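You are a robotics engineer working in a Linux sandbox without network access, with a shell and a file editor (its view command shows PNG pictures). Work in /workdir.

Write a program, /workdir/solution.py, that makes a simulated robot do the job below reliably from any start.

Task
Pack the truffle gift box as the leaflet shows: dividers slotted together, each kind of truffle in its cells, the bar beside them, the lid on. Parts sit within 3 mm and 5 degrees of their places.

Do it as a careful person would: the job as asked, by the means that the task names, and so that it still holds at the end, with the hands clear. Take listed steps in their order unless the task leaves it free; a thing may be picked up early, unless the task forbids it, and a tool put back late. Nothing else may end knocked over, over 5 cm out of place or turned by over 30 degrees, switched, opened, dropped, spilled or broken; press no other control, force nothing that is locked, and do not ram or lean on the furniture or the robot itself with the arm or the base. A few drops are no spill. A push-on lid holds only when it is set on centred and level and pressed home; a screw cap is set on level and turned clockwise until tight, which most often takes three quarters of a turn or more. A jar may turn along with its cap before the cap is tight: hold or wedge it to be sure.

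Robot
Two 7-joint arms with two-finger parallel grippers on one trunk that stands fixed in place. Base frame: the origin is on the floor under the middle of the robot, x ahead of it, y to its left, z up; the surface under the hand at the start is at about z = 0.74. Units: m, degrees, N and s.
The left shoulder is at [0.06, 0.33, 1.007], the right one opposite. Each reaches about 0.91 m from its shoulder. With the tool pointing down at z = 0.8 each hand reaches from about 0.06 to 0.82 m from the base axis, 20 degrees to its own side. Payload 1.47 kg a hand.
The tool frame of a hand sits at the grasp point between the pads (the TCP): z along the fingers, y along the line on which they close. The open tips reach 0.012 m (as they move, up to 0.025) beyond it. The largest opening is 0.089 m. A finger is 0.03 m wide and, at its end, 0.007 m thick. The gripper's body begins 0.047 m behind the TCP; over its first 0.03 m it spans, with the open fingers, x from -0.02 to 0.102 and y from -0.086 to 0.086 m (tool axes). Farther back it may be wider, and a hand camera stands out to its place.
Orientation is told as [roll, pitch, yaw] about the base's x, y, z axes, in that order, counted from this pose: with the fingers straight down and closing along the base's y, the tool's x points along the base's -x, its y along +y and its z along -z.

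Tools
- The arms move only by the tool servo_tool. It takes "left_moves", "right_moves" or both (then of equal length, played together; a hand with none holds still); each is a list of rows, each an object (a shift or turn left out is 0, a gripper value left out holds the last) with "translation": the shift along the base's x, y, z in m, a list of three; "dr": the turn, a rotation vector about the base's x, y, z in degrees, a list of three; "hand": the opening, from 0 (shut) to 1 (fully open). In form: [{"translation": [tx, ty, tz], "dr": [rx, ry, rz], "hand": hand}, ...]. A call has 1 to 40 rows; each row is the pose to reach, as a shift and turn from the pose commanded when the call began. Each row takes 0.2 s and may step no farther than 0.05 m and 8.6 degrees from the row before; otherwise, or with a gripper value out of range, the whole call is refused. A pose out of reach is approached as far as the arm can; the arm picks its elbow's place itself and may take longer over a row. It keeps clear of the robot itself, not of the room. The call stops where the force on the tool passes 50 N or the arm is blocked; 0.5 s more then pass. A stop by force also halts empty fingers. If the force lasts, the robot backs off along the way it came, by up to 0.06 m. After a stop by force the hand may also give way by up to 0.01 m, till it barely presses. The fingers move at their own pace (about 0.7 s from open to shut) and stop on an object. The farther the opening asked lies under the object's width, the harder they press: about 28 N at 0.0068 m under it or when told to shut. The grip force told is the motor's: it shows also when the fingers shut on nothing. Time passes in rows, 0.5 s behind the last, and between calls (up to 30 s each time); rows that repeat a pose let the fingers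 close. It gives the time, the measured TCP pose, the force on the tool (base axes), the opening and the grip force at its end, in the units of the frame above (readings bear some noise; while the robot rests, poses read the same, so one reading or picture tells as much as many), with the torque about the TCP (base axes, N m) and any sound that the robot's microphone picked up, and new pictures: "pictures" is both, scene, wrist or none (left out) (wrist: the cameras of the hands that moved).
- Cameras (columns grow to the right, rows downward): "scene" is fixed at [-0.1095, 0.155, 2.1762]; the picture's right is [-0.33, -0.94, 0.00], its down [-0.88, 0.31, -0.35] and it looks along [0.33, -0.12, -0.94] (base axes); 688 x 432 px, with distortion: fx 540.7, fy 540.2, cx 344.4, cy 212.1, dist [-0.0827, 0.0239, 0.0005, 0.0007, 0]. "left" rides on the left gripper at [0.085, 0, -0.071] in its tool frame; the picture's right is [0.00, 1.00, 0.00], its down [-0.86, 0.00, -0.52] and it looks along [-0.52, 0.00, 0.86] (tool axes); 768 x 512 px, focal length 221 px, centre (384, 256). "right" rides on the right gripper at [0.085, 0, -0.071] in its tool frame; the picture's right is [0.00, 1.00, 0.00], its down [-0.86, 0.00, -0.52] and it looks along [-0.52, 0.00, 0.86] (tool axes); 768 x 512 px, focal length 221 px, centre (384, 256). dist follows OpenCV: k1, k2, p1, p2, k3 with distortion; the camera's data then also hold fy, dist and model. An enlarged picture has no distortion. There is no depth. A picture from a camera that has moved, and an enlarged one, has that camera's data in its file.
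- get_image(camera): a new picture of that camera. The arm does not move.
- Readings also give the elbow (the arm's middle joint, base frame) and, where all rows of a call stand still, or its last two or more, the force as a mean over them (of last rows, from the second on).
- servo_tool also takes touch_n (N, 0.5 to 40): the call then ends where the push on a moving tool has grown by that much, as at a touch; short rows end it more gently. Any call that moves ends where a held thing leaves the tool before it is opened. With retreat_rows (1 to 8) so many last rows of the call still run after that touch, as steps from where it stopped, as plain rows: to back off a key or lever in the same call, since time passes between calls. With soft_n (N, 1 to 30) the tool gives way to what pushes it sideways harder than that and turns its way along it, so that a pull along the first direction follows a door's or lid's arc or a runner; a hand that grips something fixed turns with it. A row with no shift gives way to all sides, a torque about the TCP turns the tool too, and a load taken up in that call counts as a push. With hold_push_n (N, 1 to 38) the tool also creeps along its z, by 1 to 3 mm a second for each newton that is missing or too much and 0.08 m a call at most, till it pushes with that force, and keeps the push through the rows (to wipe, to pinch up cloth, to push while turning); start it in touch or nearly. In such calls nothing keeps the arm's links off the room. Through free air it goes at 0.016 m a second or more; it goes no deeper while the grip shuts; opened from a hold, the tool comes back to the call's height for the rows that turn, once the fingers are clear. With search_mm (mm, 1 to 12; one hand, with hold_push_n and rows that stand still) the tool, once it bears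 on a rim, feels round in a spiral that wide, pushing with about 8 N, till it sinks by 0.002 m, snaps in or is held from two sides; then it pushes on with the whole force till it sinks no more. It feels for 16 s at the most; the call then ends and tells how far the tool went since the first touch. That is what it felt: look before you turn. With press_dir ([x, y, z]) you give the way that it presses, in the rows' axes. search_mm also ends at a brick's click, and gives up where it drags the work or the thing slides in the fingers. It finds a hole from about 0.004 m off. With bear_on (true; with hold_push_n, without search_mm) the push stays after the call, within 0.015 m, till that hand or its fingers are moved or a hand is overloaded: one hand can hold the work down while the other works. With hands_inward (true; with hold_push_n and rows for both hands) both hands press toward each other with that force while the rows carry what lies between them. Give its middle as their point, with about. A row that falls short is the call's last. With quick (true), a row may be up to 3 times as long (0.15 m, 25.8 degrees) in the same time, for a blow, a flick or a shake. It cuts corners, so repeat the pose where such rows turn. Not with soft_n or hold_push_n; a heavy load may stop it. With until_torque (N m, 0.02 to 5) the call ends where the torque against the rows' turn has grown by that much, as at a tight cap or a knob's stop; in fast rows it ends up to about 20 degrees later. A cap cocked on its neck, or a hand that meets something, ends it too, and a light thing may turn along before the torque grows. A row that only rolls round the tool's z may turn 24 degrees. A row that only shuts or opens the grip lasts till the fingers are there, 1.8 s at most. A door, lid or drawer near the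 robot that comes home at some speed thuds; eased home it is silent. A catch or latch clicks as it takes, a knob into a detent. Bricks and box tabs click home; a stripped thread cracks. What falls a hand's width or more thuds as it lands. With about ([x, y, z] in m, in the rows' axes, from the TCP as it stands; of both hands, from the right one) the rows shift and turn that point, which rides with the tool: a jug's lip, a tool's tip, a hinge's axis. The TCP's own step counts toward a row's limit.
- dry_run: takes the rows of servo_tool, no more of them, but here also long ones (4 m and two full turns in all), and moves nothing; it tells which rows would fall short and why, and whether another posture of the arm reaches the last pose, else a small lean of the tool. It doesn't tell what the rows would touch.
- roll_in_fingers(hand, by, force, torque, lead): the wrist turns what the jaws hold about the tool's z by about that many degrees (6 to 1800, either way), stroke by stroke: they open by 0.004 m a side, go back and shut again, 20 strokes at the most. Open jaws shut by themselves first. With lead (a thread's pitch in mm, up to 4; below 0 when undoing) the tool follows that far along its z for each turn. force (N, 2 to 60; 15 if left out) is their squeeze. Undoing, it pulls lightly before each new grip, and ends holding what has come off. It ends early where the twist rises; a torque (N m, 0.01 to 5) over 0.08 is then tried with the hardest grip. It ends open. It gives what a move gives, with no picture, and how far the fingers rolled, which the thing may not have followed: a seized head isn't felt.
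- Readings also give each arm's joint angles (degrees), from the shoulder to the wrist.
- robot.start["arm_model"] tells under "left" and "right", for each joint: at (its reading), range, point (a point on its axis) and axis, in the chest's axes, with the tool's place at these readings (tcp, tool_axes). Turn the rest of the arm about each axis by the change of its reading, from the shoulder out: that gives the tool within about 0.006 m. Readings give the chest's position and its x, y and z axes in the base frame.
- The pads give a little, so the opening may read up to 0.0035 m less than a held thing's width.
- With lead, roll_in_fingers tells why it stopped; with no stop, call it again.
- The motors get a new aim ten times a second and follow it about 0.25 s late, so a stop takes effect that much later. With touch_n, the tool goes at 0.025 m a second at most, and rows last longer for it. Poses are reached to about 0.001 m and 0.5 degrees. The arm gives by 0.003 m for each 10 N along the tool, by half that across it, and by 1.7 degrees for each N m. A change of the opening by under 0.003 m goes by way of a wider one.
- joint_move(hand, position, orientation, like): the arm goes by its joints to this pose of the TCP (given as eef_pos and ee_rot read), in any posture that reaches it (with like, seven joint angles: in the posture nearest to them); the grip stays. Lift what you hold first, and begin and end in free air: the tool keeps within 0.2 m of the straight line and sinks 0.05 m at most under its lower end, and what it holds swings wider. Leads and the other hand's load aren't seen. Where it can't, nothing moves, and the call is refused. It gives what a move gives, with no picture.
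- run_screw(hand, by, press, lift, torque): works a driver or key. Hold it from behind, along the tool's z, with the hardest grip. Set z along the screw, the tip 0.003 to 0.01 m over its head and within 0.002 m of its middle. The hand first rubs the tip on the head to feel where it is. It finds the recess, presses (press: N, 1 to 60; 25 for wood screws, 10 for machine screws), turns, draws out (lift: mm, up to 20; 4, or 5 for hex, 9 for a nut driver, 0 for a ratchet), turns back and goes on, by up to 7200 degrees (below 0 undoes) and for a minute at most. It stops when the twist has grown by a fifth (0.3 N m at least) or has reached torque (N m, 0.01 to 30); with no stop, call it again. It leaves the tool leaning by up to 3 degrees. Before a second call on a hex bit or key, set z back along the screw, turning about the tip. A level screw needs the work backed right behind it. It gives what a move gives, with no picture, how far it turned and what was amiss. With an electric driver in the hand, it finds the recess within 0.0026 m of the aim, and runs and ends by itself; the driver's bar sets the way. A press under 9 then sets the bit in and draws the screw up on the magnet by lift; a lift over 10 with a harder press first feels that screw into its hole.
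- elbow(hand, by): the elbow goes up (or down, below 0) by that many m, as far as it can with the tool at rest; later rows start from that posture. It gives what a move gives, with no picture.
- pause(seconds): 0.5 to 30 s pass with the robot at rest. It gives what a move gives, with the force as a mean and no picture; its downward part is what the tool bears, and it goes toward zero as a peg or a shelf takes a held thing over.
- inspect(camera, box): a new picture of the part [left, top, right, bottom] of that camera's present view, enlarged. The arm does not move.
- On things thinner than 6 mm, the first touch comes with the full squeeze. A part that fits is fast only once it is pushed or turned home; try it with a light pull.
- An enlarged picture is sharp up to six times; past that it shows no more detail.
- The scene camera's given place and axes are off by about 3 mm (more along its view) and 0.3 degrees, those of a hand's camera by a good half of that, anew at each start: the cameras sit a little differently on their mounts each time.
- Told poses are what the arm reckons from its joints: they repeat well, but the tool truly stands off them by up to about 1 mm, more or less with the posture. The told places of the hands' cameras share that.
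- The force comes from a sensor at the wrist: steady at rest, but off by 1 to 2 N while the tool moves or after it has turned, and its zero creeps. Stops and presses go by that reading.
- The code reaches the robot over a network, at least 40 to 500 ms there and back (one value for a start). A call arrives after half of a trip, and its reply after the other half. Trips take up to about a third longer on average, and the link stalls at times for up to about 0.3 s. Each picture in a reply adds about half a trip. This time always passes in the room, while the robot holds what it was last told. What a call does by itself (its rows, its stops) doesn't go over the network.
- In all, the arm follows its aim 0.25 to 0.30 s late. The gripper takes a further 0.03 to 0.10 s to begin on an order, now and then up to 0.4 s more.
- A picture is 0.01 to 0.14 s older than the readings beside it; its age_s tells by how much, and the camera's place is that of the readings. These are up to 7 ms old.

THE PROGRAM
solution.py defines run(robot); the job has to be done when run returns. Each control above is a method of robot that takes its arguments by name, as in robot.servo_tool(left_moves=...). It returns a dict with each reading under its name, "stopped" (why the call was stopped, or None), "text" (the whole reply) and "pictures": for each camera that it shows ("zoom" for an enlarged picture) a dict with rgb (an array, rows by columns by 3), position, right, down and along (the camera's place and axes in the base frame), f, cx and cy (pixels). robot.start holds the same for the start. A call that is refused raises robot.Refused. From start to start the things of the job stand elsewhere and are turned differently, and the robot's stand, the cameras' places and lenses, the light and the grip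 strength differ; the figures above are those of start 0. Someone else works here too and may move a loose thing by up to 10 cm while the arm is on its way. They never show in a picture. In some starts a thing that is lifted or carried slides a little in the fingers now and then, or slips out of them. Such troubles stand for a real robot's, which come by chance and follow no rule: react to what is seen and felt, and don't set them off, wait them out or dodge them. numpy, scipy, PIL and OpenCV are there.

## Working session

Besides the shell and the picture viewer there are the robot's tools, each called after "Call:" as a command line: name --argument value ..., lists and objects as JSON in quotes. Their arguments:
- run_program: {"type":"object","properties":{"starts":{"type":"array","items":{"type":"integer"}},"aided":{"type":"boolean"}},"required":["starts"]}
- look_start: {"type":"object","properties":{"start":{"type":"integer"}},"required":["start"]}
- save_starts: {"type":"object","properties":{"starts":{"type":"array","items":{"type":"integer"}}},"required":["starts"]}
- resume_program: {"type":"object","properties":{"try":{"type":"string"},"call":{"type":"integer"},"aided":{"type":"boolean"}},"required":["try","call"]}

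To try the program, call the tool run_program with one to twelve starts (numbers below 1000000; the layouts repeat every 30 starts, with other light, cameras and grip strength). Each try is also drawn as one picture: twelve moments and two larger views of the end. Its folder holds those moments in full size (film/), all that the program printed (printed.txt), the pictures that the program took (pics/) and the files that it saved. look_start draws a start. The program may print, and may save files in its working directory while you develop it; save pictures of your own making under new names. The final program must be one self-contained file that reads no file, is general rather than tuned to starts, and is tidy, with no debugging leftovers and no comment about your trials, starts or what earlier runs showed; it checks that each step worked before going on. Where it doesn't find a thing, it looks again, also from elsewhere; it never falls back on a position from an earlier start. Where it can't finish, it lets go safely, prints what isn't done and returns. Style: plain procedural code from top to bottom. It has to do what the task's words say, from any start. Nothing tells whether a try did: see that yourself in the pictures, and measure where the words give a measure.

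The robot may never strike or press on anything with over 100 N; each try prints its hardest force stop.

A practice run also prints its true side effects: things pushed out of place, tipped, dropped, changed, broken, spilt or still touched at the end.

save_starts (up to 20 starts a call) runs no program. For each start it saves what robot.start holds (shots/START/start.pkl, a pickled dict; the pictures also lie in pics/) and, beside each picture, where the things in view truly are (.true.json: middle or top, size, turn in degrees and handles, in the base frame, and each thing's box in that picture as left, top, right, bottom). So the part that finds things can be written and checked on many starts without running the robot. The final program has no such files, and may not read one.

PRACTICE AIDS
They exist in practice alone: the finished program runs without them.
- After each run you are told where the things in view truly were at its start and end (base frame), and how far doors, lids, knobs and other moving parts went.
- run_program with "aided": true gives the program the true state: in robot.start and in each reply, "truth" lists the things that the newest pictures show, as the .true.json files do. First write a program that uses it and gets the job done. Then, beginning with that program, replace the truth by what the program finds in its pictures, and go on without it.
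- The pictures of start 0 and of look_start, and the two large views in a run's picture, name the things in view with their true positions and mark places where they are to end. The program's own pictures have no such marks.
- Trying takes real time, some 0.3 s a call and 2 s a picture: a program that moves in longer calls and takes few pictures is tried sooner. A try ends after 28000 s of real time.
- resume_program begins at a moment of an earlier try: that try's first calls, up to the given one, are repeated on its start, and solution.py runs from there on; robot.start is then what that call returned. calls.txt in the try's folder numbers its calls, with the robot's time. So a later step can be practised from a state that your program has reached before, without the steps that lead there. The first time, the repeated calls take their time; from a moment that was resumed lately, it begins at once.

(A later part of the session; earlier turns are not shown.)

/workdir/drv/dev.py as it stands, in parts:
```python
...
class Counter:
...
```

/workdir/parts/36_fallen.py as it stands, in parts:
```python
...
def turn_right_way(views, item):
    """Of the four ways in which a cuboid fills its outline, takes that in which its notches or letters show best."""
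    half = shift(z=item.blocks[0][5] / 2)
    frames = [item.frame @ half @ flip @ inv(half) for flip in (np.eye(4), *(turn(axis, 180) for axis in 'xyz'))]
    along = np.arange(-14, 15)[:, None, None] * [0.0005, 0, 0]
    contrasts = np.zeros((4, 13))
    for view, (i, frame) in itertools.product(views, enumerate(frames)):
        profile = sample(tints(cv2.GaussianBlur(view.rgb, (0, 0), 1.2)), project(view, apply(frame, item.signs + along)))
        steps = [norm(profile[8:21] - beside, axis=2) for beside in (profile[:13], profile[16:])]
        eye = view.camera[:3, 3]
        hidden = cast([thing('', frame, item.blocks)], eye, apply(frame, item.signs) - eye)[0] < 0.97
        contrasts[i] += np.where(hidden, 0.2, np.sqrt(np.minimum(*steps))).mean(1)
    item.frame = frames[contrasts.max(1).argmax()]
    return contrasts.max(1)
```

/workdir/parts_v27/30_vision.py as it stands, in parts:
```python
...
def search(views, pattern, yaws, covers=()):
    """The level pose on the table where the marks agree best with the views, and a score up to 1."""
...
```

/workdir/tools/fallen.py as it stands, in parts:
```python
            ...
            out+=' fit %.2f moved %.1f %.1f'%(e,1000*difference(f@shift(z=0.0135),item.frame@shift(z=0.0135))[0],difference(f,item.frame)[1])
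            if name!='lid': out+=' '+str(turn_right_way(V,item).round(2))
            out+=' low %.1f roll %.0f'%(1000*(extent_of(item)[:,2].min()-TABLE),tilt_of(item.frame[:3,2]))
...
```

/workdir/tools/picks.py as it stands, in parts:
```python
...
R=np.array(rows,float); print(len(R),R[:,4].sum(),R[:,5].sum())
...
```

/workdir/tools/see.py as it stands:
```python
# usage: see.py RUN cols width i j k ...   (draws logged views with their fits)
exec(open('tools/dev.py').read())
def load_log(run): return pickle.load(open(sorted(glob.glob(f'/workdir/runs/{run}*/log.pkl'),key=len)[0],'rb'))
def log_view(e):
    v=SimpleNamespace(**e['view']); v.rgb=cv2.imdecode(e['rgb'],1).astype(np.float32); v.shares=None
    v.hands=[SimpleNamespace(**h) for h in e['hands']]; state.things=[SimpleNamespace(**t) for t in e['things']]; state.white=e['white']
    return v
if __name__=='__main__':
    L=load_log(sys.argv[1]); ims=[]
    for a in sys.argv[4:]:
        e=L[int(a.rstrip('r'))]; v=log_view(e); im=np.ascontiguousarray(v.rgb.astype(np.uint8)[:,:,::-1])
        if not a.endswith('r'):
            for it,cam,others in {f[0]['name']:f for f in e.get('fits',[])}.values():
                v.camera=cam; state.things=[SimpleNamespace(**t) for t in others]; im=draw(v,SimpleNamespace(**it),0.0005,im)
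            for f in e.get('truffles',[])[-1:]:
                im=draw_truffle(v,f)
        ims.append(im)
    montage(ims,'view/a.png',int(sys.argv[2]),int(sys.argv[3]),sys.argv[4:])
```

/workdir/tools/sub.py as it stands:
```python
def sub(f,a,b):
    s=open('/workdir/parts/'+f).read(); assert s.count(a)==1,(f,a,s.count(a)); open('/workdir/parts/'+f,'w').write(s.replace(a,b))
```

```bash
cd /workdir && awk '$1>=535 && $1<=600' runs/039_start11/notes.txt | cut -c1-170; echo; awk '$1>=345 && $1<=360' runs/039_start11/notes.txt | cut -c1-170; echo;  awk '$1>=398 && $1<=470' runs/039_start11/notes.txt | cut -c1-170
```

```text
 535  756.5     lower -> -0.0003 F [0.1 0.  0. ] w 0.0316 8.4
 536  757.7     set_fingers -> 0.0360 F [ 0.2  0.  -0.1] w 0.036 0.2
 540  761.2   fit box [124] 0.82 (-0.3 0.9 -0.4 | -0.1 -0.0 0.1)
 540  761.2   truffle [124] pistachio 0.73 [436.6 109.  761.2] [-0.9 -0.1  0. ] tilt 1
 540  761.2   truffle [124] pistachio 0.73 [436.6 108.9 761.2] [ 0. -0.  0.] tilt 0
 540  761.2     look_into right (1, 3) pistachio [ 0.2 -0.9  0.1] tilt 0
 540  761.2 > fill_cell (2,0)
 543  764.9   fit box [125] 0.81 (0.1 -0.7 0.9 | 0.3 -0.2 -0.0)
 543  764.9   truffle [125] cocoa -0.60 [369.3 238.3 761.5] [-17.1 -17.4  -0.1] tilt 163
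 543  764.9     look_into right (2, 0) None
 549  772.2   truffle [126, 127] pistachio 0.81 [ 279.9 -188.9  755.8] [-8.1 -0.9 -4.2] tilt 70
 551  778.3     approach -> (14.7 0.3 17.9 | -14.3 -154.1 8.5)
 552  778.3   truffle [128] pistachio 0.68 [ 283.  -189.7  755.8] [ 3.1 -0.8 -0.1] tilt 66
 552  778.3   truffle [128, 126, 127] pistachio 0.78 [ 279.8 -188.9  756. ] [-0.1 -0.   0.2] tilt 69
 554  783.3     lower -> 0.0002 F [-0.1  0.   0.2] w 0.04 0.1
 555  784.6     set_fingers -> 0.0319 F [ 0.1 -0.1  0.5] w 0.0319 10.3
 556  784.6 !!   STOP stopped in row 5 (right hand): the held thing left the tool;
 557  788.4     set_fingers -> 0.0391 F [ 0.2  0.1 -0.2] w 0.0391 0.0
 557  788.4 !! DROPPED truffle (279.7 -188.8 768.1 | -6.9 -69.3 0.2)
 557  788.4 !! > seek_missing truffle
 567  806.4   fit box [131] 0.90 (0.4 -0.3 0.4 | -0.1 0.1 -0.0)
 567  806.4   truffle [131] cocoa -0.66 [400.3 270.9 762.2] [14.1 15.6 -0. ] tilt 90
 567  806.4     look_into right (2, 0) None
 570  817.3     take_posture -> True [ -14.  -27.   -1.  118.   -0.   90. -105.]
 576  830.2     take_posture -> True [ -12.  -27.   -3.  118.   -1.   90. -104.]
 579  833.6   truffle [132, 133] raspberry 0.76 [ 465.  -277.6  759.2] [-3.  -5.6 -0.8] tilt 17
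 585  841.6   truffle [134, 135] raspberry 0.75 [ 400.4 -280.7  758.9] [-1.6 -2.7 -1.1] tilt 11
 591  850.0   truffle [136, 137] raspberry 0.75 [ 323.  -279.9  758.8] [-4.  -4.9 -1.2] tilt 13
 591  850.0 > survey -0.0400

 349  510.5   truffle [83, 84] coconut 0.52 [333.2 -86.  761.8] [-2.8 -0.   1.8] tilt 6
 351  513.6     approach -> (0.0 0.0 25.9 | 46.1 174.0 0.0)
 352  513.6   truffle [85] coconut 0.42 [333.5 -86.1 761.8] [ 0.3 -0.1 -0. ] tilt 5
 352  513.6   truffle [85, 83, 84] coconut 0.48 [333.2 -86.  762. ] [0.1 0.  0.1] tilt 5
 354  518.7     lower -> -0.0001 F [ 0.1 -0.2 -0.1] w 0.0396 0.1
 355  520.0     set_fingers -> 0.0316 F [ 0.1 -0.2  0.2] w 0.0316 8.3
 356  521.7 > set_in_cell right (2,3)
 358  521.7 !!   STOP stopped in row 12 (right hand): the held thing left the tool
 359  526.0     set_fingers -> 0.0384 F [-0.3  0.3 -2.3] w 0.0384 0.1
 359  526.0 !! DROPPED truffle (360.2 12.0 797.0 | -0.7 0.4 30.1)
 359  526.0 !! > seek_missing truffle

 398  575.9     set_fingers -> 0.0307 F [0.  0.  0.2] w 0.0307 0.1
 405  582.4   truffle [95, 96] coconut 0.78 [388.5 109.5 760.1] [ 1.2  0.1 -1.8] tilt 96
 407  586.4     approach -> (1.9 28.7 -1.7 | 71.6 112.7 -102.0)
 408  586.4   truffle [97] coconut 0.80 [388.3 109.7 760.1] [-0.2  0.1 -0. ] tilt 96
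 408  586.4   truffle [97, 95, 96] coconut 0.80 [388.5 109.6 760.1] [-0.  0.  0.] tilt 96
 410  591.6     lower -> 0.0007 F [1.5 1.4 2.4] w 0.036 1.1
 411  592.9     set_fingers -> 0.0343 F [1.4 0.8 2.5] w 0.0343 15.3
 412  592.9 !!   STOP stopped in row 3 (right hand): the held thing left the tool;
 413  595.3     set_fingers -> 0.0389 F [ 0.   0.  -0.1] w 0.0389 0.1
 413  595.3 !! DROPPED truffle (387.4 108.5 762.7 | 96.2 -1.0 -0.2)
 413  595.3 !! > seek_missing truffle
 422  603.6   fit box [100] 0.75 (0.3 -0.4 0.3 | 0.3 -0.1 -0.1)
 422  603.6   truffle [100] coconut 0.72 [383.5 112.3 762. ] [-3.7  3.3 -0. ] tilt 70
 422  603.6     look_into right (2, 3) coconut [-3.3 -3.7 -0. ] tilt 70
 428  609.0   truffle [101, 102] coconut 0.75 [383.2 112.5 761. ] [-0.3  0.3 -1. ] tilt 70
 428  609.0     approach -> None
 428  609.0 > centre_in_cell right truffle (2,3)
 431  612.9   fit box [103] 0.87 (-0.2 -0.2 -0.3 | -0.0 0.0 -0.0)
 433  617.0     lower -> 0.0014 F [-0.2  0.4  1.5] w 0.0432 1.0
 434  618.5 !!   SHORT right (-0.3 2.1 -3.8 | -0.3 -0.1 -0.3) ["right joints allow a turn about the tool's z of: [340.0, -80.0]"]
 434  618.5     set_fingers -> 0.0288 F [-0.7  0.7  5.7] w 0.0288 5.5
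 435  620.6     set_fingers -> 0.0329 F [-0.2 -0.2 -0.3] w 0.0329 0.1
 436  622.0 !!   SHORT right (0.8 -1.9 3.7 | 0.2 -0.1 0.1) ["right joints allow a turn about the tool's z of: [340.0, -80.0]"]
 439  625.5   fit box [104] 0.86 (0.6 0.1 0.1 | -0.2 0.1 0.2)
 441  629.4     lower -> 0.0003 F [-0.1  0.3  0.1] w 0.0437 0.1
 442  630.7     set_fingers -> 0.0268 F [-0.7  0.3  1.6] w 0.0268 1.2
 443  631.8     set_fingers -> 0.0304 F [ 0.3  0.3 -0.1] w 0.0304 0.0
 450  638.2   truffle [105, 106] coconut 0.78 [387.2 109.  761. ] [ 0.   0.  -1.1] tilt 73
 452  642.6     approach -> (0.7 24.2 15.6 | 84.1 144.9 -60.5)
 453  642.6   truffle [107] coconut 0.80 [386.7 109.2 760.9] [-0.5  0.1 -0. ] tilt 73
 453  642.6   truffle [107, 105, 106] coconut 0.79 [387.1 109.1 761. ] [-0.1  0.   0. ] tilt 73
 455  647.7     lower -> 0.0000 F [ 0.4 -0.1  0.2] w 0.0352 0.0
 456  648.9     set_fingers -> 0.0324 F [ 0.3 -0.1  0.3] w 0.0324 11.1
 457  650.6 !! > stand_up right truffle
 459  654.5     approach -> (468.6 -81.6 783.4 | 86.3 149.5 -46.2)
 461  656.2   STOP stopped in row 5 (right hand): the force on the tool changed
 461  657.8     lower -> 0.0006 F [-0.1  0.3  0.3] w 0.0324 10.8
 462  659.1     set_fingers -> 0.0404 F [-0.2  0.1  0. ] w 0.0404 0.0
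 469  666.4   truffle [108, 109] coconut 0.54 [470.3 -99.1 762.1] [ 0.8  3.8 -2.7] tilt 9
```

```bash
cd /workdir && python3 tools/see.py 039_start11 3 640 126 127 128 129r 130r 131r; sed -n 550,560p runs/039_start11/calls.txt; cat > /tmp/a.py <<'E'
exec(open('tools/see.py').read().split("if __name__")[0])
L=load_log('039_start11')
for i in range(126,140):
    print(i,L[i]['call'],[(t['centre'],t.get('tilt')) for t in (L[i]['truth'] or []) if 'pist' in t['name']])
E
python3 /tmp/a.py; grep -c "" runs/03[0-9]*/notes.txt | wc -l;  grep -H "DROPPED truffle" runs/0[23]*/notes.txt | wc -l; grep -H -B4 "DROPPED truffle" runs/0[23]*/notes.txt | grep "STOP" | cut -c6-100
```

```text
550 773.7 s dry_run
551 778.3 s servo_tool
552 778.4 s inspect
553 781.5 s servo_tool
554 783.3 s servo_tool
555 784.6 s servo_tool
556 787.2 s servo_tool
557 788.4 s servo_tool
558 788.7 s dry_run
559 791.0 s servo_tool
560 791.1 s inspect
126 546 [([0.28, -0.189, 0.756], 74), ([0.485, 0.158, 0.761], 0), ([0.436, 0.109, 0.761], 0)]
127 549 [([0.28, -0.189, 0.756], 74), ([0.485, 0.158, 0.761], 0), ([0.436, 0.109, 0.761], 0)]
128 552 [([0.28, -0.189, 0.756], 74), ([0.485, 0.158, 0.761], 0), ([0.436, 0.109, 0.761], 0)]
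129 560 [([0.503, -0.714, 0.016], 97), ([0.485, 0.158, 0.761], 0), ([0.436, 0.109, 0.761], 0)]
130 564 [([0.503, -0.714, 0.016], 97), ([0.485, 0.158, 0.761], 0), ([0.436, 0.109, 0.761], 0)]
131 567 [([0.503, -0.714, 0.016], 97), ([0.485, 0.158, 0.761], 0), ([0.436, 0.109, 0.761], 0)]
132 573 [([0.503, -0.714, 0.016], 97), ([0.485, 0.158, 0.761], 0), ([0.436, 0.109, 0.761], 0)]
133 579 [([0.503, -0.714, 0.016], 97), ([0.485, 0.158, 0.761], 0), ([0.436, 0.109, 0.761], 0)]
134 582 [([0.503, -0.714, 0.016], 97), ([0.485, 0.158, 0.761], 0), ([0.436, 0.109, 0.761], 0)]
135 585 [([0.503, -0.714, 0.016], 97), ([0.485, 0.158, 0.761], 0), ([0.436, 0.109, 0.761], 0)]
136 588 [([0.503, -0.714, 0.016], 97), ([0.485, 0.158, 0.761], 0), ([0.436, 0.109, 0.761], 0)]
137 591 [([0.503, -0.714, 0.016], 97), ([0.485, 0.158, 0.761], 0), ([0.436, 0.109, 0.761], 0)]
138 596 [([0.503, -0.714, 0.016], 97), ([0.485, 0.158, 0.761], 0), ([0.436, 0.109, 0.761], 0)]
139 599 [([0.503, -0.714, 0.016], 97), ([0.485, 0.158, 0.761], 0), ([0.436, 0.109, 0.761], 0)]
52
69
021_start10/notes.txt- 517  810.0 !!   STOP stopped in row 3 (right hand): the held thing left 
021_start10/notes.txt- 540  839.7 !!   STOP stopped in row 3 (right hand): the held thing left 
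021_start10/notes.txt- 563  869.5 !!   STOP stopped in row 3 (right hand): the held thing left 
021_start10/notes.txt- 586  899.5 !!   STOP stopped in row 4 (right hand): the held thing left 
021_start10/notes.txt- 609  929.4 !!   STOP stopped in row 3 (right hand): the held thing left 
021_start10/notes.txt- 632  959.3 !!   STOP stopped in row 3 (right hand): the held thing left 
021_start10/notes.txt- 655  989.0 !!   STOP stopped in row 4 (right hand): the held thing left 
021_start3/notes.txt- 279  401.7 !!   STOP stopped in row 13 (right hand): the held thing left 
021_start3/notes.txt- 582  783.2 !!   STOP stopped in row 14 (right hand): the held thing left 
021_start5/notes.txt- 366  602.7 !!   STOP stopped in row 9 (right hand): the held thing left t
021_start6/notes.txt- 347  521.4 !!   STOP stopped in row 9 (right hand): the held thing left t
021_start9/notes.txt- 267  382.0 !!   STOP stopped in row 3 (right hand): the held thing left t
021_start9/notes.txt- 290  409.9 !!   STOP stopped in row 3 (right hand): the held thing left t
021_start9/notes.txt- 395  531.1 !!   STOP stopped in row 8 (right hand): the held thing left t
021_start9/notes.txt- 473  623.8 !!   STOP stopped in row 8 (right hand): the held thing left t
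021_start9/notes.txt- 501  667.7 !!   STOP stopped in row 10 (right hand): the held thing left 
021_start9/notes.txt- 529  712.6 !!   STOP stopped in row 8 (right hand): the held thing left t
022_start11/notes.txt- 369  547.4 !!   STOP stopped in row 5 (right hand): the held thing left 
022_start11/notes.txt- 394  579.0 !!   STOP stopped in row 14 (right hand): the held thing left
023_start4/notes.txt- 319  585.9 !!   STOP stopped in row 5 (right hand): the held thing left t
023_start8/notes.txt- 519  745.2 !!   STOP stopped in row 10 (right hand): the held thing left 
031_start11/notes.txt- 559  787.3 !!   STOP stopped in row 15 (right hand): the held thing left
031_start30/notes.txt- 449  731.9 !!   STOP stopped in row 8 (right hand): the held thing left 
031_start31/notes.txt- 362  505.3 !!   STOP stopped in row 13 (right hand): the held thing left
032_start47/notes.txt- 208  358.7 !!   STOP stopped in row 8 (right hand): the held thing left 
032_start47/notes.txt- 591  993.2 !!   STOP stopped in row 8 (right hand): the held thing left 
033_start53/notes.txt- 288  525.9 !!   STOP stopped in row 8 (right hand): the held thing left 
033_start53/notes.txt- 347  634.3 !!   STOP stopped in row 10 (right hand): the held thing left
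033_start55/notes.txt- 315  542.1 !!   STOP stopped in row 10 (right hand): the held thing left
033_start55/notes.txt- 620 1031.1 !!   STOP stopped in row 5 (right hand): the held thing left 
033_start55/notes.txt- 675 1124.1 !!   STOP stopped in row 21 (right hand): the held thing left
033_start59/notes.txt- 547  866.0 !!   STOP stopped in row 17 (right hand): the held thing left
033_start59/notes.txt- 584  936.2 !!   STOP stopped in row 2 (right hand): the held thing left 
037_start34/notes.txt- 198  318.9 !!   STOP stopped in row 4 (right hand): the held thing left 
037_start34/notes.txt- 231  370.0 !!   STOP stopped in row 3 (right hand): the held thing left 
037_start34/notes.txt- 264  428.9 !!   STOP stopped in row 4 (right hand): the held thing left 
037_start34/notes.txt- 406  633.3 !!   STOP stopped in row 5 (right hand): the held thing left 
037_start34/notes.txt- 471  741.5 !!   STOP stopped in row 4 (right hand): the held thing left 
037_start34/notes.txt- 748 1130.4 !!   STOP stopped in row 17 (right hand): the held thing left
037_start51/notes.txt- 350  501.4 !!   STOP stopped in row 4 (right hand): the held thing left 
037_start53/notes.txt- 649 1154.3 !!   STOP stopped in row 12 (right hand): the held thing left
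038_start14/notes.txt- 328  564.7 !!   STOP stopped in row 13 (right hand): the held thing left
038_start14/notes.txt- 427  722.4 !!   STOP stopped in row 5 (right hand): the held thing left 
038_start14/notes.txt- 503  840.4 !!   STOP stopped in row 8 (right hand): the held thing left 
038_start19/notes.txt- 228  400.7 !!   STOP stopped in row 2 (right hand): the held thing left 
038_start19/notes.txt- 256  444.2 !!   STOP stopped in row 4 (right hand): the held thing left 
038_start27/notes.txt- 321  466.7 !!   STOP stopped in row 12 (right hand): the held thing left
038_start27/notes.txt- 456  627.2 !!   STOP stopped in row 9 (right hand): the held thing left 
038_start27/notes.txt- 485  661.1   STOP stopped in row 8 (right hand): the force on the tool c
038_start27/notes.txt- 593  790.8 !!   STOP stopped in row 7 (right hand): the held thing left 
038_start3/notes.txt- 298  449.2 !!   STOP stopped in row 9 (right hand): the held thing left t
038_start34/notes.txt- 321  483.6 !!   STOP stopped in row 11 (right hand): the held thing left
038_start34/notes.txt- 646  963.8 !!   STOP stopped in row 5 (right hand): the held thing left 
039_start11/notes.txt- 358  521.7 !!   STOP stopped in row 12 (right hand): the held thing left
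039_start11/notes.txt- 412  592.9 !!   STOP stopped in row 3 (right hand): the held thing left 
039_start11/notes.txt- 556  784.6 !!   STOP stopped in row 5 (right hand): the held thing left 
039_start14/notes.txt- 326  550.7 !!   STOP stopped in row 7 (right hand): the held thing left 
039_start14/notes.txt- 514  850.3 !!   STOP stopped in row 8 (right hand): the held thing left 
039_start14/notes.txt- 651 1066.6 !!   STOP stopped in row 12 (right hand): the held thing left
039_start24/notes.txt- 491  668.2 !!   STOP stopped in row 16 (right hand): the held thing left
039_start24/notes.txt- 578  804.3 !!   STOP stopped in row 7 (right hand): the held thing left 
039_start3/notes.txt- 228  341.4 !!   STOP stopped in row 12 (right hand): the held thing left 
039_start3/notes.txt- 330  477.8 !!   STOP stopped in row 10 (right hand): the held thing left 
039_start3/notes.txt- 534  771.6 !!   STOP stopped in row 10 (right hand): the held thing left 
039_start3/notes.txt- 748 1073.4 !!   STOP stopped in row 5 (right hand): the held thing left t
```

View /workdir/view/a.png

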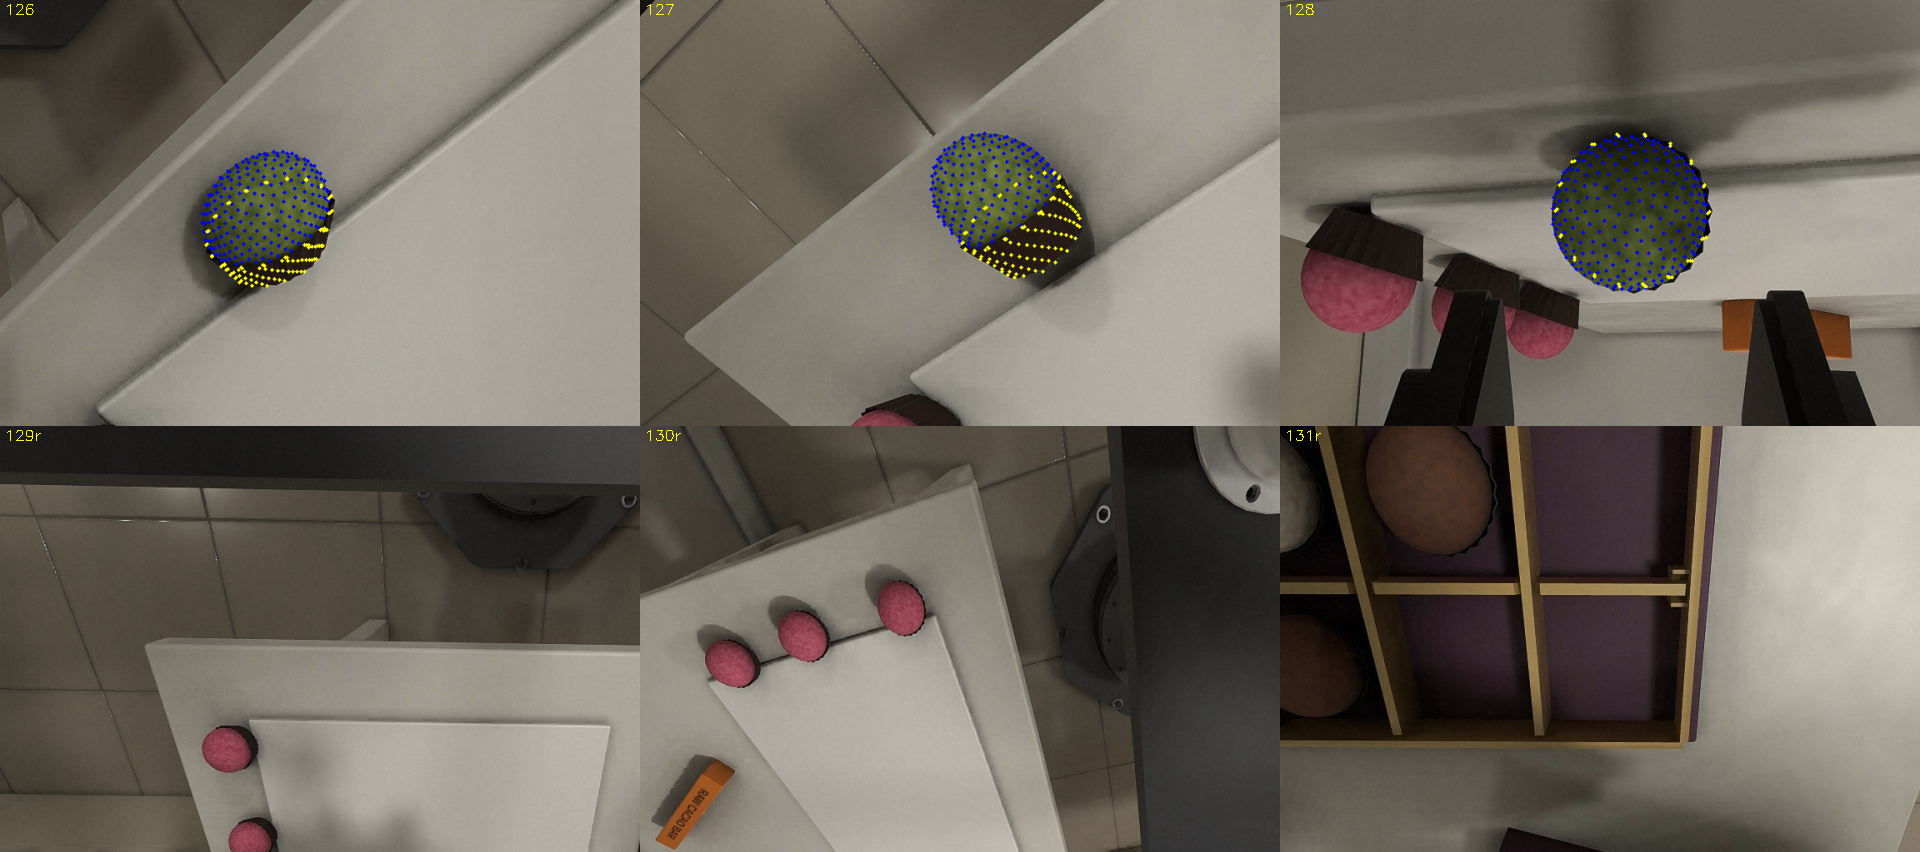

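```bash
cd /workdir && cat tools/picks.py | head -40; cat > tools/picks2.py <<'E'
import re,glob,sys,collections,numpy as np
from scipy.spatial.transform import Rotation as R
rows=[]
for f in sorted(glob.glob('runs/03[1-9]*/notes.txt')+glob.glob('runs/0[4-9]*/notes.txt')+glob.glob('runs/02[1-3]*/notes.txt')):
    L=open(f).read().split('\n'); run=f.split('/')[1]
    for i,l in enumerate(L):
        if 'approach -> (' in l and i+2<len(L) and ' truffle [' in L[i+1] and ' truffle [' in L[i+2]:
            g=[float(x) for x in re.findall(r'-?\d+\.\d',l.split('->')[1])]
            tilt=int(L[i+2].split('tilt')[1])
            w=F=None; out='ok'; j=i+3; call=None
            while j<len(L) and ('lower' in L[j] or 'set_fingers' in L[j] or ('STOP' in L[j] and 'changed' in L[j])):
                m=re.search(r'set_fingers.* w (\S+) (\S+)',L[j])
                if m: w,F=float(m.group(1)),float(m.group(2)); call=int(L[j].split()[0])
                j+=1
            if w is None or F<5: continue
            for k in range(j,min(len(L),j+14)):
                if 'held thing left' in L[k]:
                    out='lift' if int(L[k].split()[0])==call+1 else 'carry'; row=int(re.search(r'row (\d+)',L[k]).group(1)); break
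                if 'set_fingers' in L[k]: break
            M=R.from_rotvec(g[3:],degrees=True).as_matrix()
            p=-M.T@np.array(g[:3])
            rows.append((run,call,tilt,w,F,out,row if out!='ok' else 0,p.round(1)))
by=collections.defaultdict(list)
for r in rows: by[r[0]].append(r)
for run,rs in by.items():
    print(run,len(rs),' '.join('%s@%d(t%d w%.1f F%.0f x%.0f z%.0f)'%(r[5],r[6],r[2],1000*r[3],r[4],r[7][0],r[7][2]) for r in rs if r[5]!='ok'))
for name,sel in (('stand',lambda r:abs(r[7][0])<1 and r[2]<50),('lying mid',lambda r:r[2]>=50 and abs(r[7][0])<10),('corner',lambda r:abs(r[7][0])>=10),('stand pitched',lambda r:r[2]<50 and 1<=abs(r[7][0])<10)):
    s=[r for r in rows if sel(r) and r[0][:3]>='031']; print(name,len(s),collections.Counter(r[5] for r in s))
E
python3 tools/picks2.py
```

```text
import re,glob,sys,numpy as np
rows=[]
for r in sorted(x for p in sys.argv[1:] for x in glob.glob(f'runs/{p}*/notes.txt')):
    L=open(r).read().split('\n')
    for i,l in enumerate(L):
        if 'approach -> (0.0 0.0 2' in l and i+7<len(L) and 'lower' in L[i+3] and 'truffle' in L[i+2]:
            z=float(re.findall(r'\[([^\]]*)\]',L[i+2])[1].split()[2])
            j=i+4; last=None
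            while 'set_fingers' in L[j] and '!!' not in L[j] and 'DROPPED' not in L[j+1]: last=L[j]; j+=1
            if not last: continue
            F=[float(x) for x in re.findall(r'F \[([^\]]*)\]',last)[0].split()]
            w,g=[float(x) for x in last.split(' w ')[1].split()]
            nxt=' '.join(L[j:j+3]); 
            lift='DROPPED' in nxt and 'set_in_cell' not in nxt
            carry='DROPPED' in ' '.join(L[j:j+6]) and not lift
            rows.append((z-(762.4 if z>759.5 else 756.3),F[2],w*1000,g,lift,carry))
R=np.array(rows,float); print(len(R),R[:,4].sum(),R[:,5].sum())
for k,name,edges in ((0,'dz',[-9,-1,-.5,0,.5,1,1.5,9]),(1,'Fz',[-9,-.5,.5,1,1.5,2,2.5,3,3.5,9]),(2,'w',[20,28,28.5,29,29.5,30,30.5,31,40]),(3,'grip',[0,8,10,12,14,16,18,40])):
    print(name)
    for a,b in zip(edges,edges[1:]):
        m=(R[:,k]>=a)&(R[:,k]<b); print('  ',a,b,m.sum(),'lift',int(R[m,4].sum()),'carry',int(R[m,5].sum()))
021_start1 1 
021_start10 19 lift@3(t6 w26.5 F5 x-0 z30) lift@3(t12 w26.5 F5 x-0 z30) lift@3(t5 w26.5 F6 x-0 z30) lift@4(t8 w29.2 F15 x-0 z28) lift@3(t8 w28.8 F12 x-0 z28) lift@3(t7 w28.1 F12 x-0 z28) lift@4(t9 w27.5 F11 x-0 z28)
021_start3 17 carry@13(t3 w30.0 F16 x0 z26) carry@14(t9 w31.6 F18 x-0 z26)
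021_start5 15 carry@9(t6 w30.8 F17 x0 z26)
021_start6 18 carry@9(t1 w30.7 F21 x0 z26)
021_start9 20 lift@3(t17 w29.2 F15 x0 z28) lift@3(t4 w29.6 F14 x-0 z28) carry@8(t7 w31.6 F22 x-0 z26) carry@8(t11 w30.8 F16 x-0 z26) carry@10(t2 w31.3 F21 x0 z26) carry@8(t2 w31.3 F21 x0 z26) carry@1(t5 w30.8 F17 x0 z26)
022_start11 8 lift@5(t2 w30.4 F16 x-0 z26) carry@14(t2 w30.4 F15 x-0 z26)
022_start22 3 
022_start4 4 
022_start5 13 
022_start7 17 carry@1(t7 w31.6 F8 x0 z26)
023_start10 14 
023_start11 2 
023_start22 3 
023_start4 13 lift@5(t5 w30.4 F18 x0 z26)
023_start8 14 carry@10(t7 w31.2 F11 x0 z26)
031_start11 15 carry@15(t15 w31.6 F8 x-0 z26)
031_start22 16 
031_start30 13 carry@8(t1 w30.4 F23 x-0 z26)
031_start31 15 carry@13(t8 w31.7 F13 x-0 z26)
031_start33 12 
031_start36 13 
031_start39 12 
031_start42 12 
032_start22 16 
032_start43 12 
032_start44 13 
032_start45 12 
032_start46 12 
032_start47 16 carry@8(t3 w30.0 F12 x-0 z26) carry@8(t2 w30.4 F14 x-0 z26)
032_start48 12 
032_start49 12 
033_start32 13 
033_start50 12 
033_start51 12 
033_start53 8 carry@8(t7 w31.7 F8 x0 z26) carry@10(t1 w30.8 F17 x0 z26)
033_start54 12 
033_start55 15 carry@10(t4 w31.5 F11 x-0 z26) lift@5(t2 w31.3 F10 x-0 z26) carry@21(t0 w31.5 F10 x-0 z26)
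033_start56 14 
033_start57 12 
033_start58 12 
033_start59 14 carry@17(t1 w31.0 F18 x-0 z26) carry@2(t1 w31.0 F16 x-0 z26)
037_start34 20 lift@4(t4 w28.0 F13 x-0 z26) lift@3(t2 w28.5 F14 x0 z26) lift@4(t2 w28.8 F15 x-0 z26) lift@5(t4 w30.1 F26 x0 z26) lift@4(t2 w27.5 F13 x0 z26) carry@17(t7 w30.7 F8 x0 z26)
037_start35 13 
037_start37 12 
037_start38 13 
037_start40 14 
037_start51 13 lift@4(t5 w30.5 F21 x0 z26)
037_start53 14 carry@12(t1 w31.2 F18 x-0 z26)
037_start58 12 
038_start1 12 
038_start14 15 carry@13(t7 w30.7 F8 x-0 z26) lift@5(t74 w31.9 F14 x-6 z22) carry@8(t6 w30.7 F8 x-0 z26)
038_start19 16 carry@2(t2 w30.8 F18 x0 z26) lift@4(t98 w29.7 F16 x-12 z26)
038_start24 12 
038_start27 18 carry@12(t6 w31.2 F8 x0 z26) carry@9(t9 w31.2 F10 x0 z26) carry@7(t8 w31.2 F8 x0 z26)
038_start3 13 carry@9(t1 w31.2 F18 x-0 z26)
038_start34 16 carry@11(t4 w30.4 F27 x-0 z26) lift@5(t12 w31.2 F10 x-0 z26)
039_start1 12 
039_start11 13 carry@12(t5 w31.6 F8 x-0 z26) lift@3(t96 w34.3 F15 x-12 z26) lift@5(t69 w31.9 F10 x6 z22)
039_start14 16 carry@7(t2 w31.6 F11 x0 z26) carry@8(t4 w31.6 F11 x0 z26) carry@12(t10 w30.7 F27 x-0 z26)
039_start17 12 
039_start24 15 carry@16(t11 w31.7 F8 x-0 z26) carry@7(t12 w30.4 F18 x-0 z26)
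039_start3 20 carry@12(t2 w30.4 F15 x0 z26) carry@10(t2 w31.2 F19 x-0 z26) carry@10(t8 w30.8 F18 x0 z26) lift@5(t7 w31.2 F18 x0 z26)
stand 589 Counter({'ok': 550, 'carry': 30, 'lift': 9})
lying mid 42 Counter({'ok': 40, 'lift': 2})
corner 7 Counter({'ok': 5, 'lift': 2})
stand pitched 0 Counter()
```

```bash
cd /workdir && grep -H -B1 "DROPPED \(divider\|bar\|lid\)" runs/03[1-9]*/notes.txt | grep -v "LET FALL" | grep -B1 -A0 DROPPED | grep -A1 "set_fingers" | grep DROPPED | cut -c6-110; python3 - <<'E'
import os
os.chdir('/workdir')
exec(open('tools/sub.py').read())
sub('36_fallen.py', """    item.frame = frames[contrasts.max(1).argmax()]
    return contrasts.max(1)
""", """    item.frame = frames[contrasts.max(1).argmax()]
""")
s=open('tools/fallen.py').read().replace("str(turn_right_way(V,item).round(2))","str(turn_right_way(V,item))"); open('tools/fallen.py','w').write(s)
E
./build.sh dev
```

```text
031_start30/notes.txt: 133  227.2 !! DROPPED divider (572.2 278.4 777.9 | -0.1 0.2 -100.2)
032_start43/notes.txt: 148  228.5 !! DROPPED divider (674.8 456.9 759.8 | -0.3 0.4 -84.7)
033_start50/notes.txt:  75  109.1 !! DROPPED divider (621.8 400.6 778.4 | 0.2 -0.3 -71.7)
033_start53/notes.txt:  94  175.8 !! DROPPED divider (529.7 471.1 759.3 | -0.2 0.1 -87.3)
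033_start55/notes.txt: 171  302.5 !! DROPPED divider (575.6 271.6 797.2 | 0.8 0.2 -172.9)
033_start55/notes.txt: 200  363.5 !! DROPPED divider (524.1 244.9 777.2 | 1.9 1.8 -109.7)
037_start53/notes.txt: 148  269.9 !! DROPPED divider (629.2 476.2 759.7 | -0.1 0.1 -87.1)
037_start53/notes.txt: 175  330.0 !! DROPPED divider (628.4 474.5 762.4 | -0.4 0.3 -87.2)
038_start1/notes.txt: 626  991.8 !! DROPPED bar (488.1 -11.7 787.7 | -0.3 -1.9 166.9)
038_start14/notes.txt: 143  236.0 !! DROPPED divider (590.9 374.9 777.1 | 0.3 -0.5 -100.3)
038_start14/notes.txt: 835 1382.7 !! DROPPED bar (580.7 -213.1 786.9 | 0.3 -0.1 21.3)
038_start24/notes.txt: 147  219.8 !! DROPPED divider (663.1 339.0 797.7 | 0.5 -0.8 -91.0)
038_start27/notes.txt: 136  190.3 !! DROPPED divider (606.4 286.4 762.7 | 0.5 -0.4 -172.7)
039_start14/notes.txt: 929 1489.7 !! DROPPED lid (390.9 298.6 776.3 | 0.2 -0.3 90.2)
039_start3/notes.txt: 920 1305.1 !! DROPPED bar (556.4 -227.8 777.9 | 0.0 -0.0 45.2)
039_start3/notes.txt: 949 1339.8 !! DROPPED bar (520.2 -229.4 800.9 | 1.3 4.0 43.7)
039_start3/notes.txt:1139 1592.1 !! DROPPED lid (371.5 296.7 777.9 | 0.0 -0.2 68.1)
2065 solution.py
```

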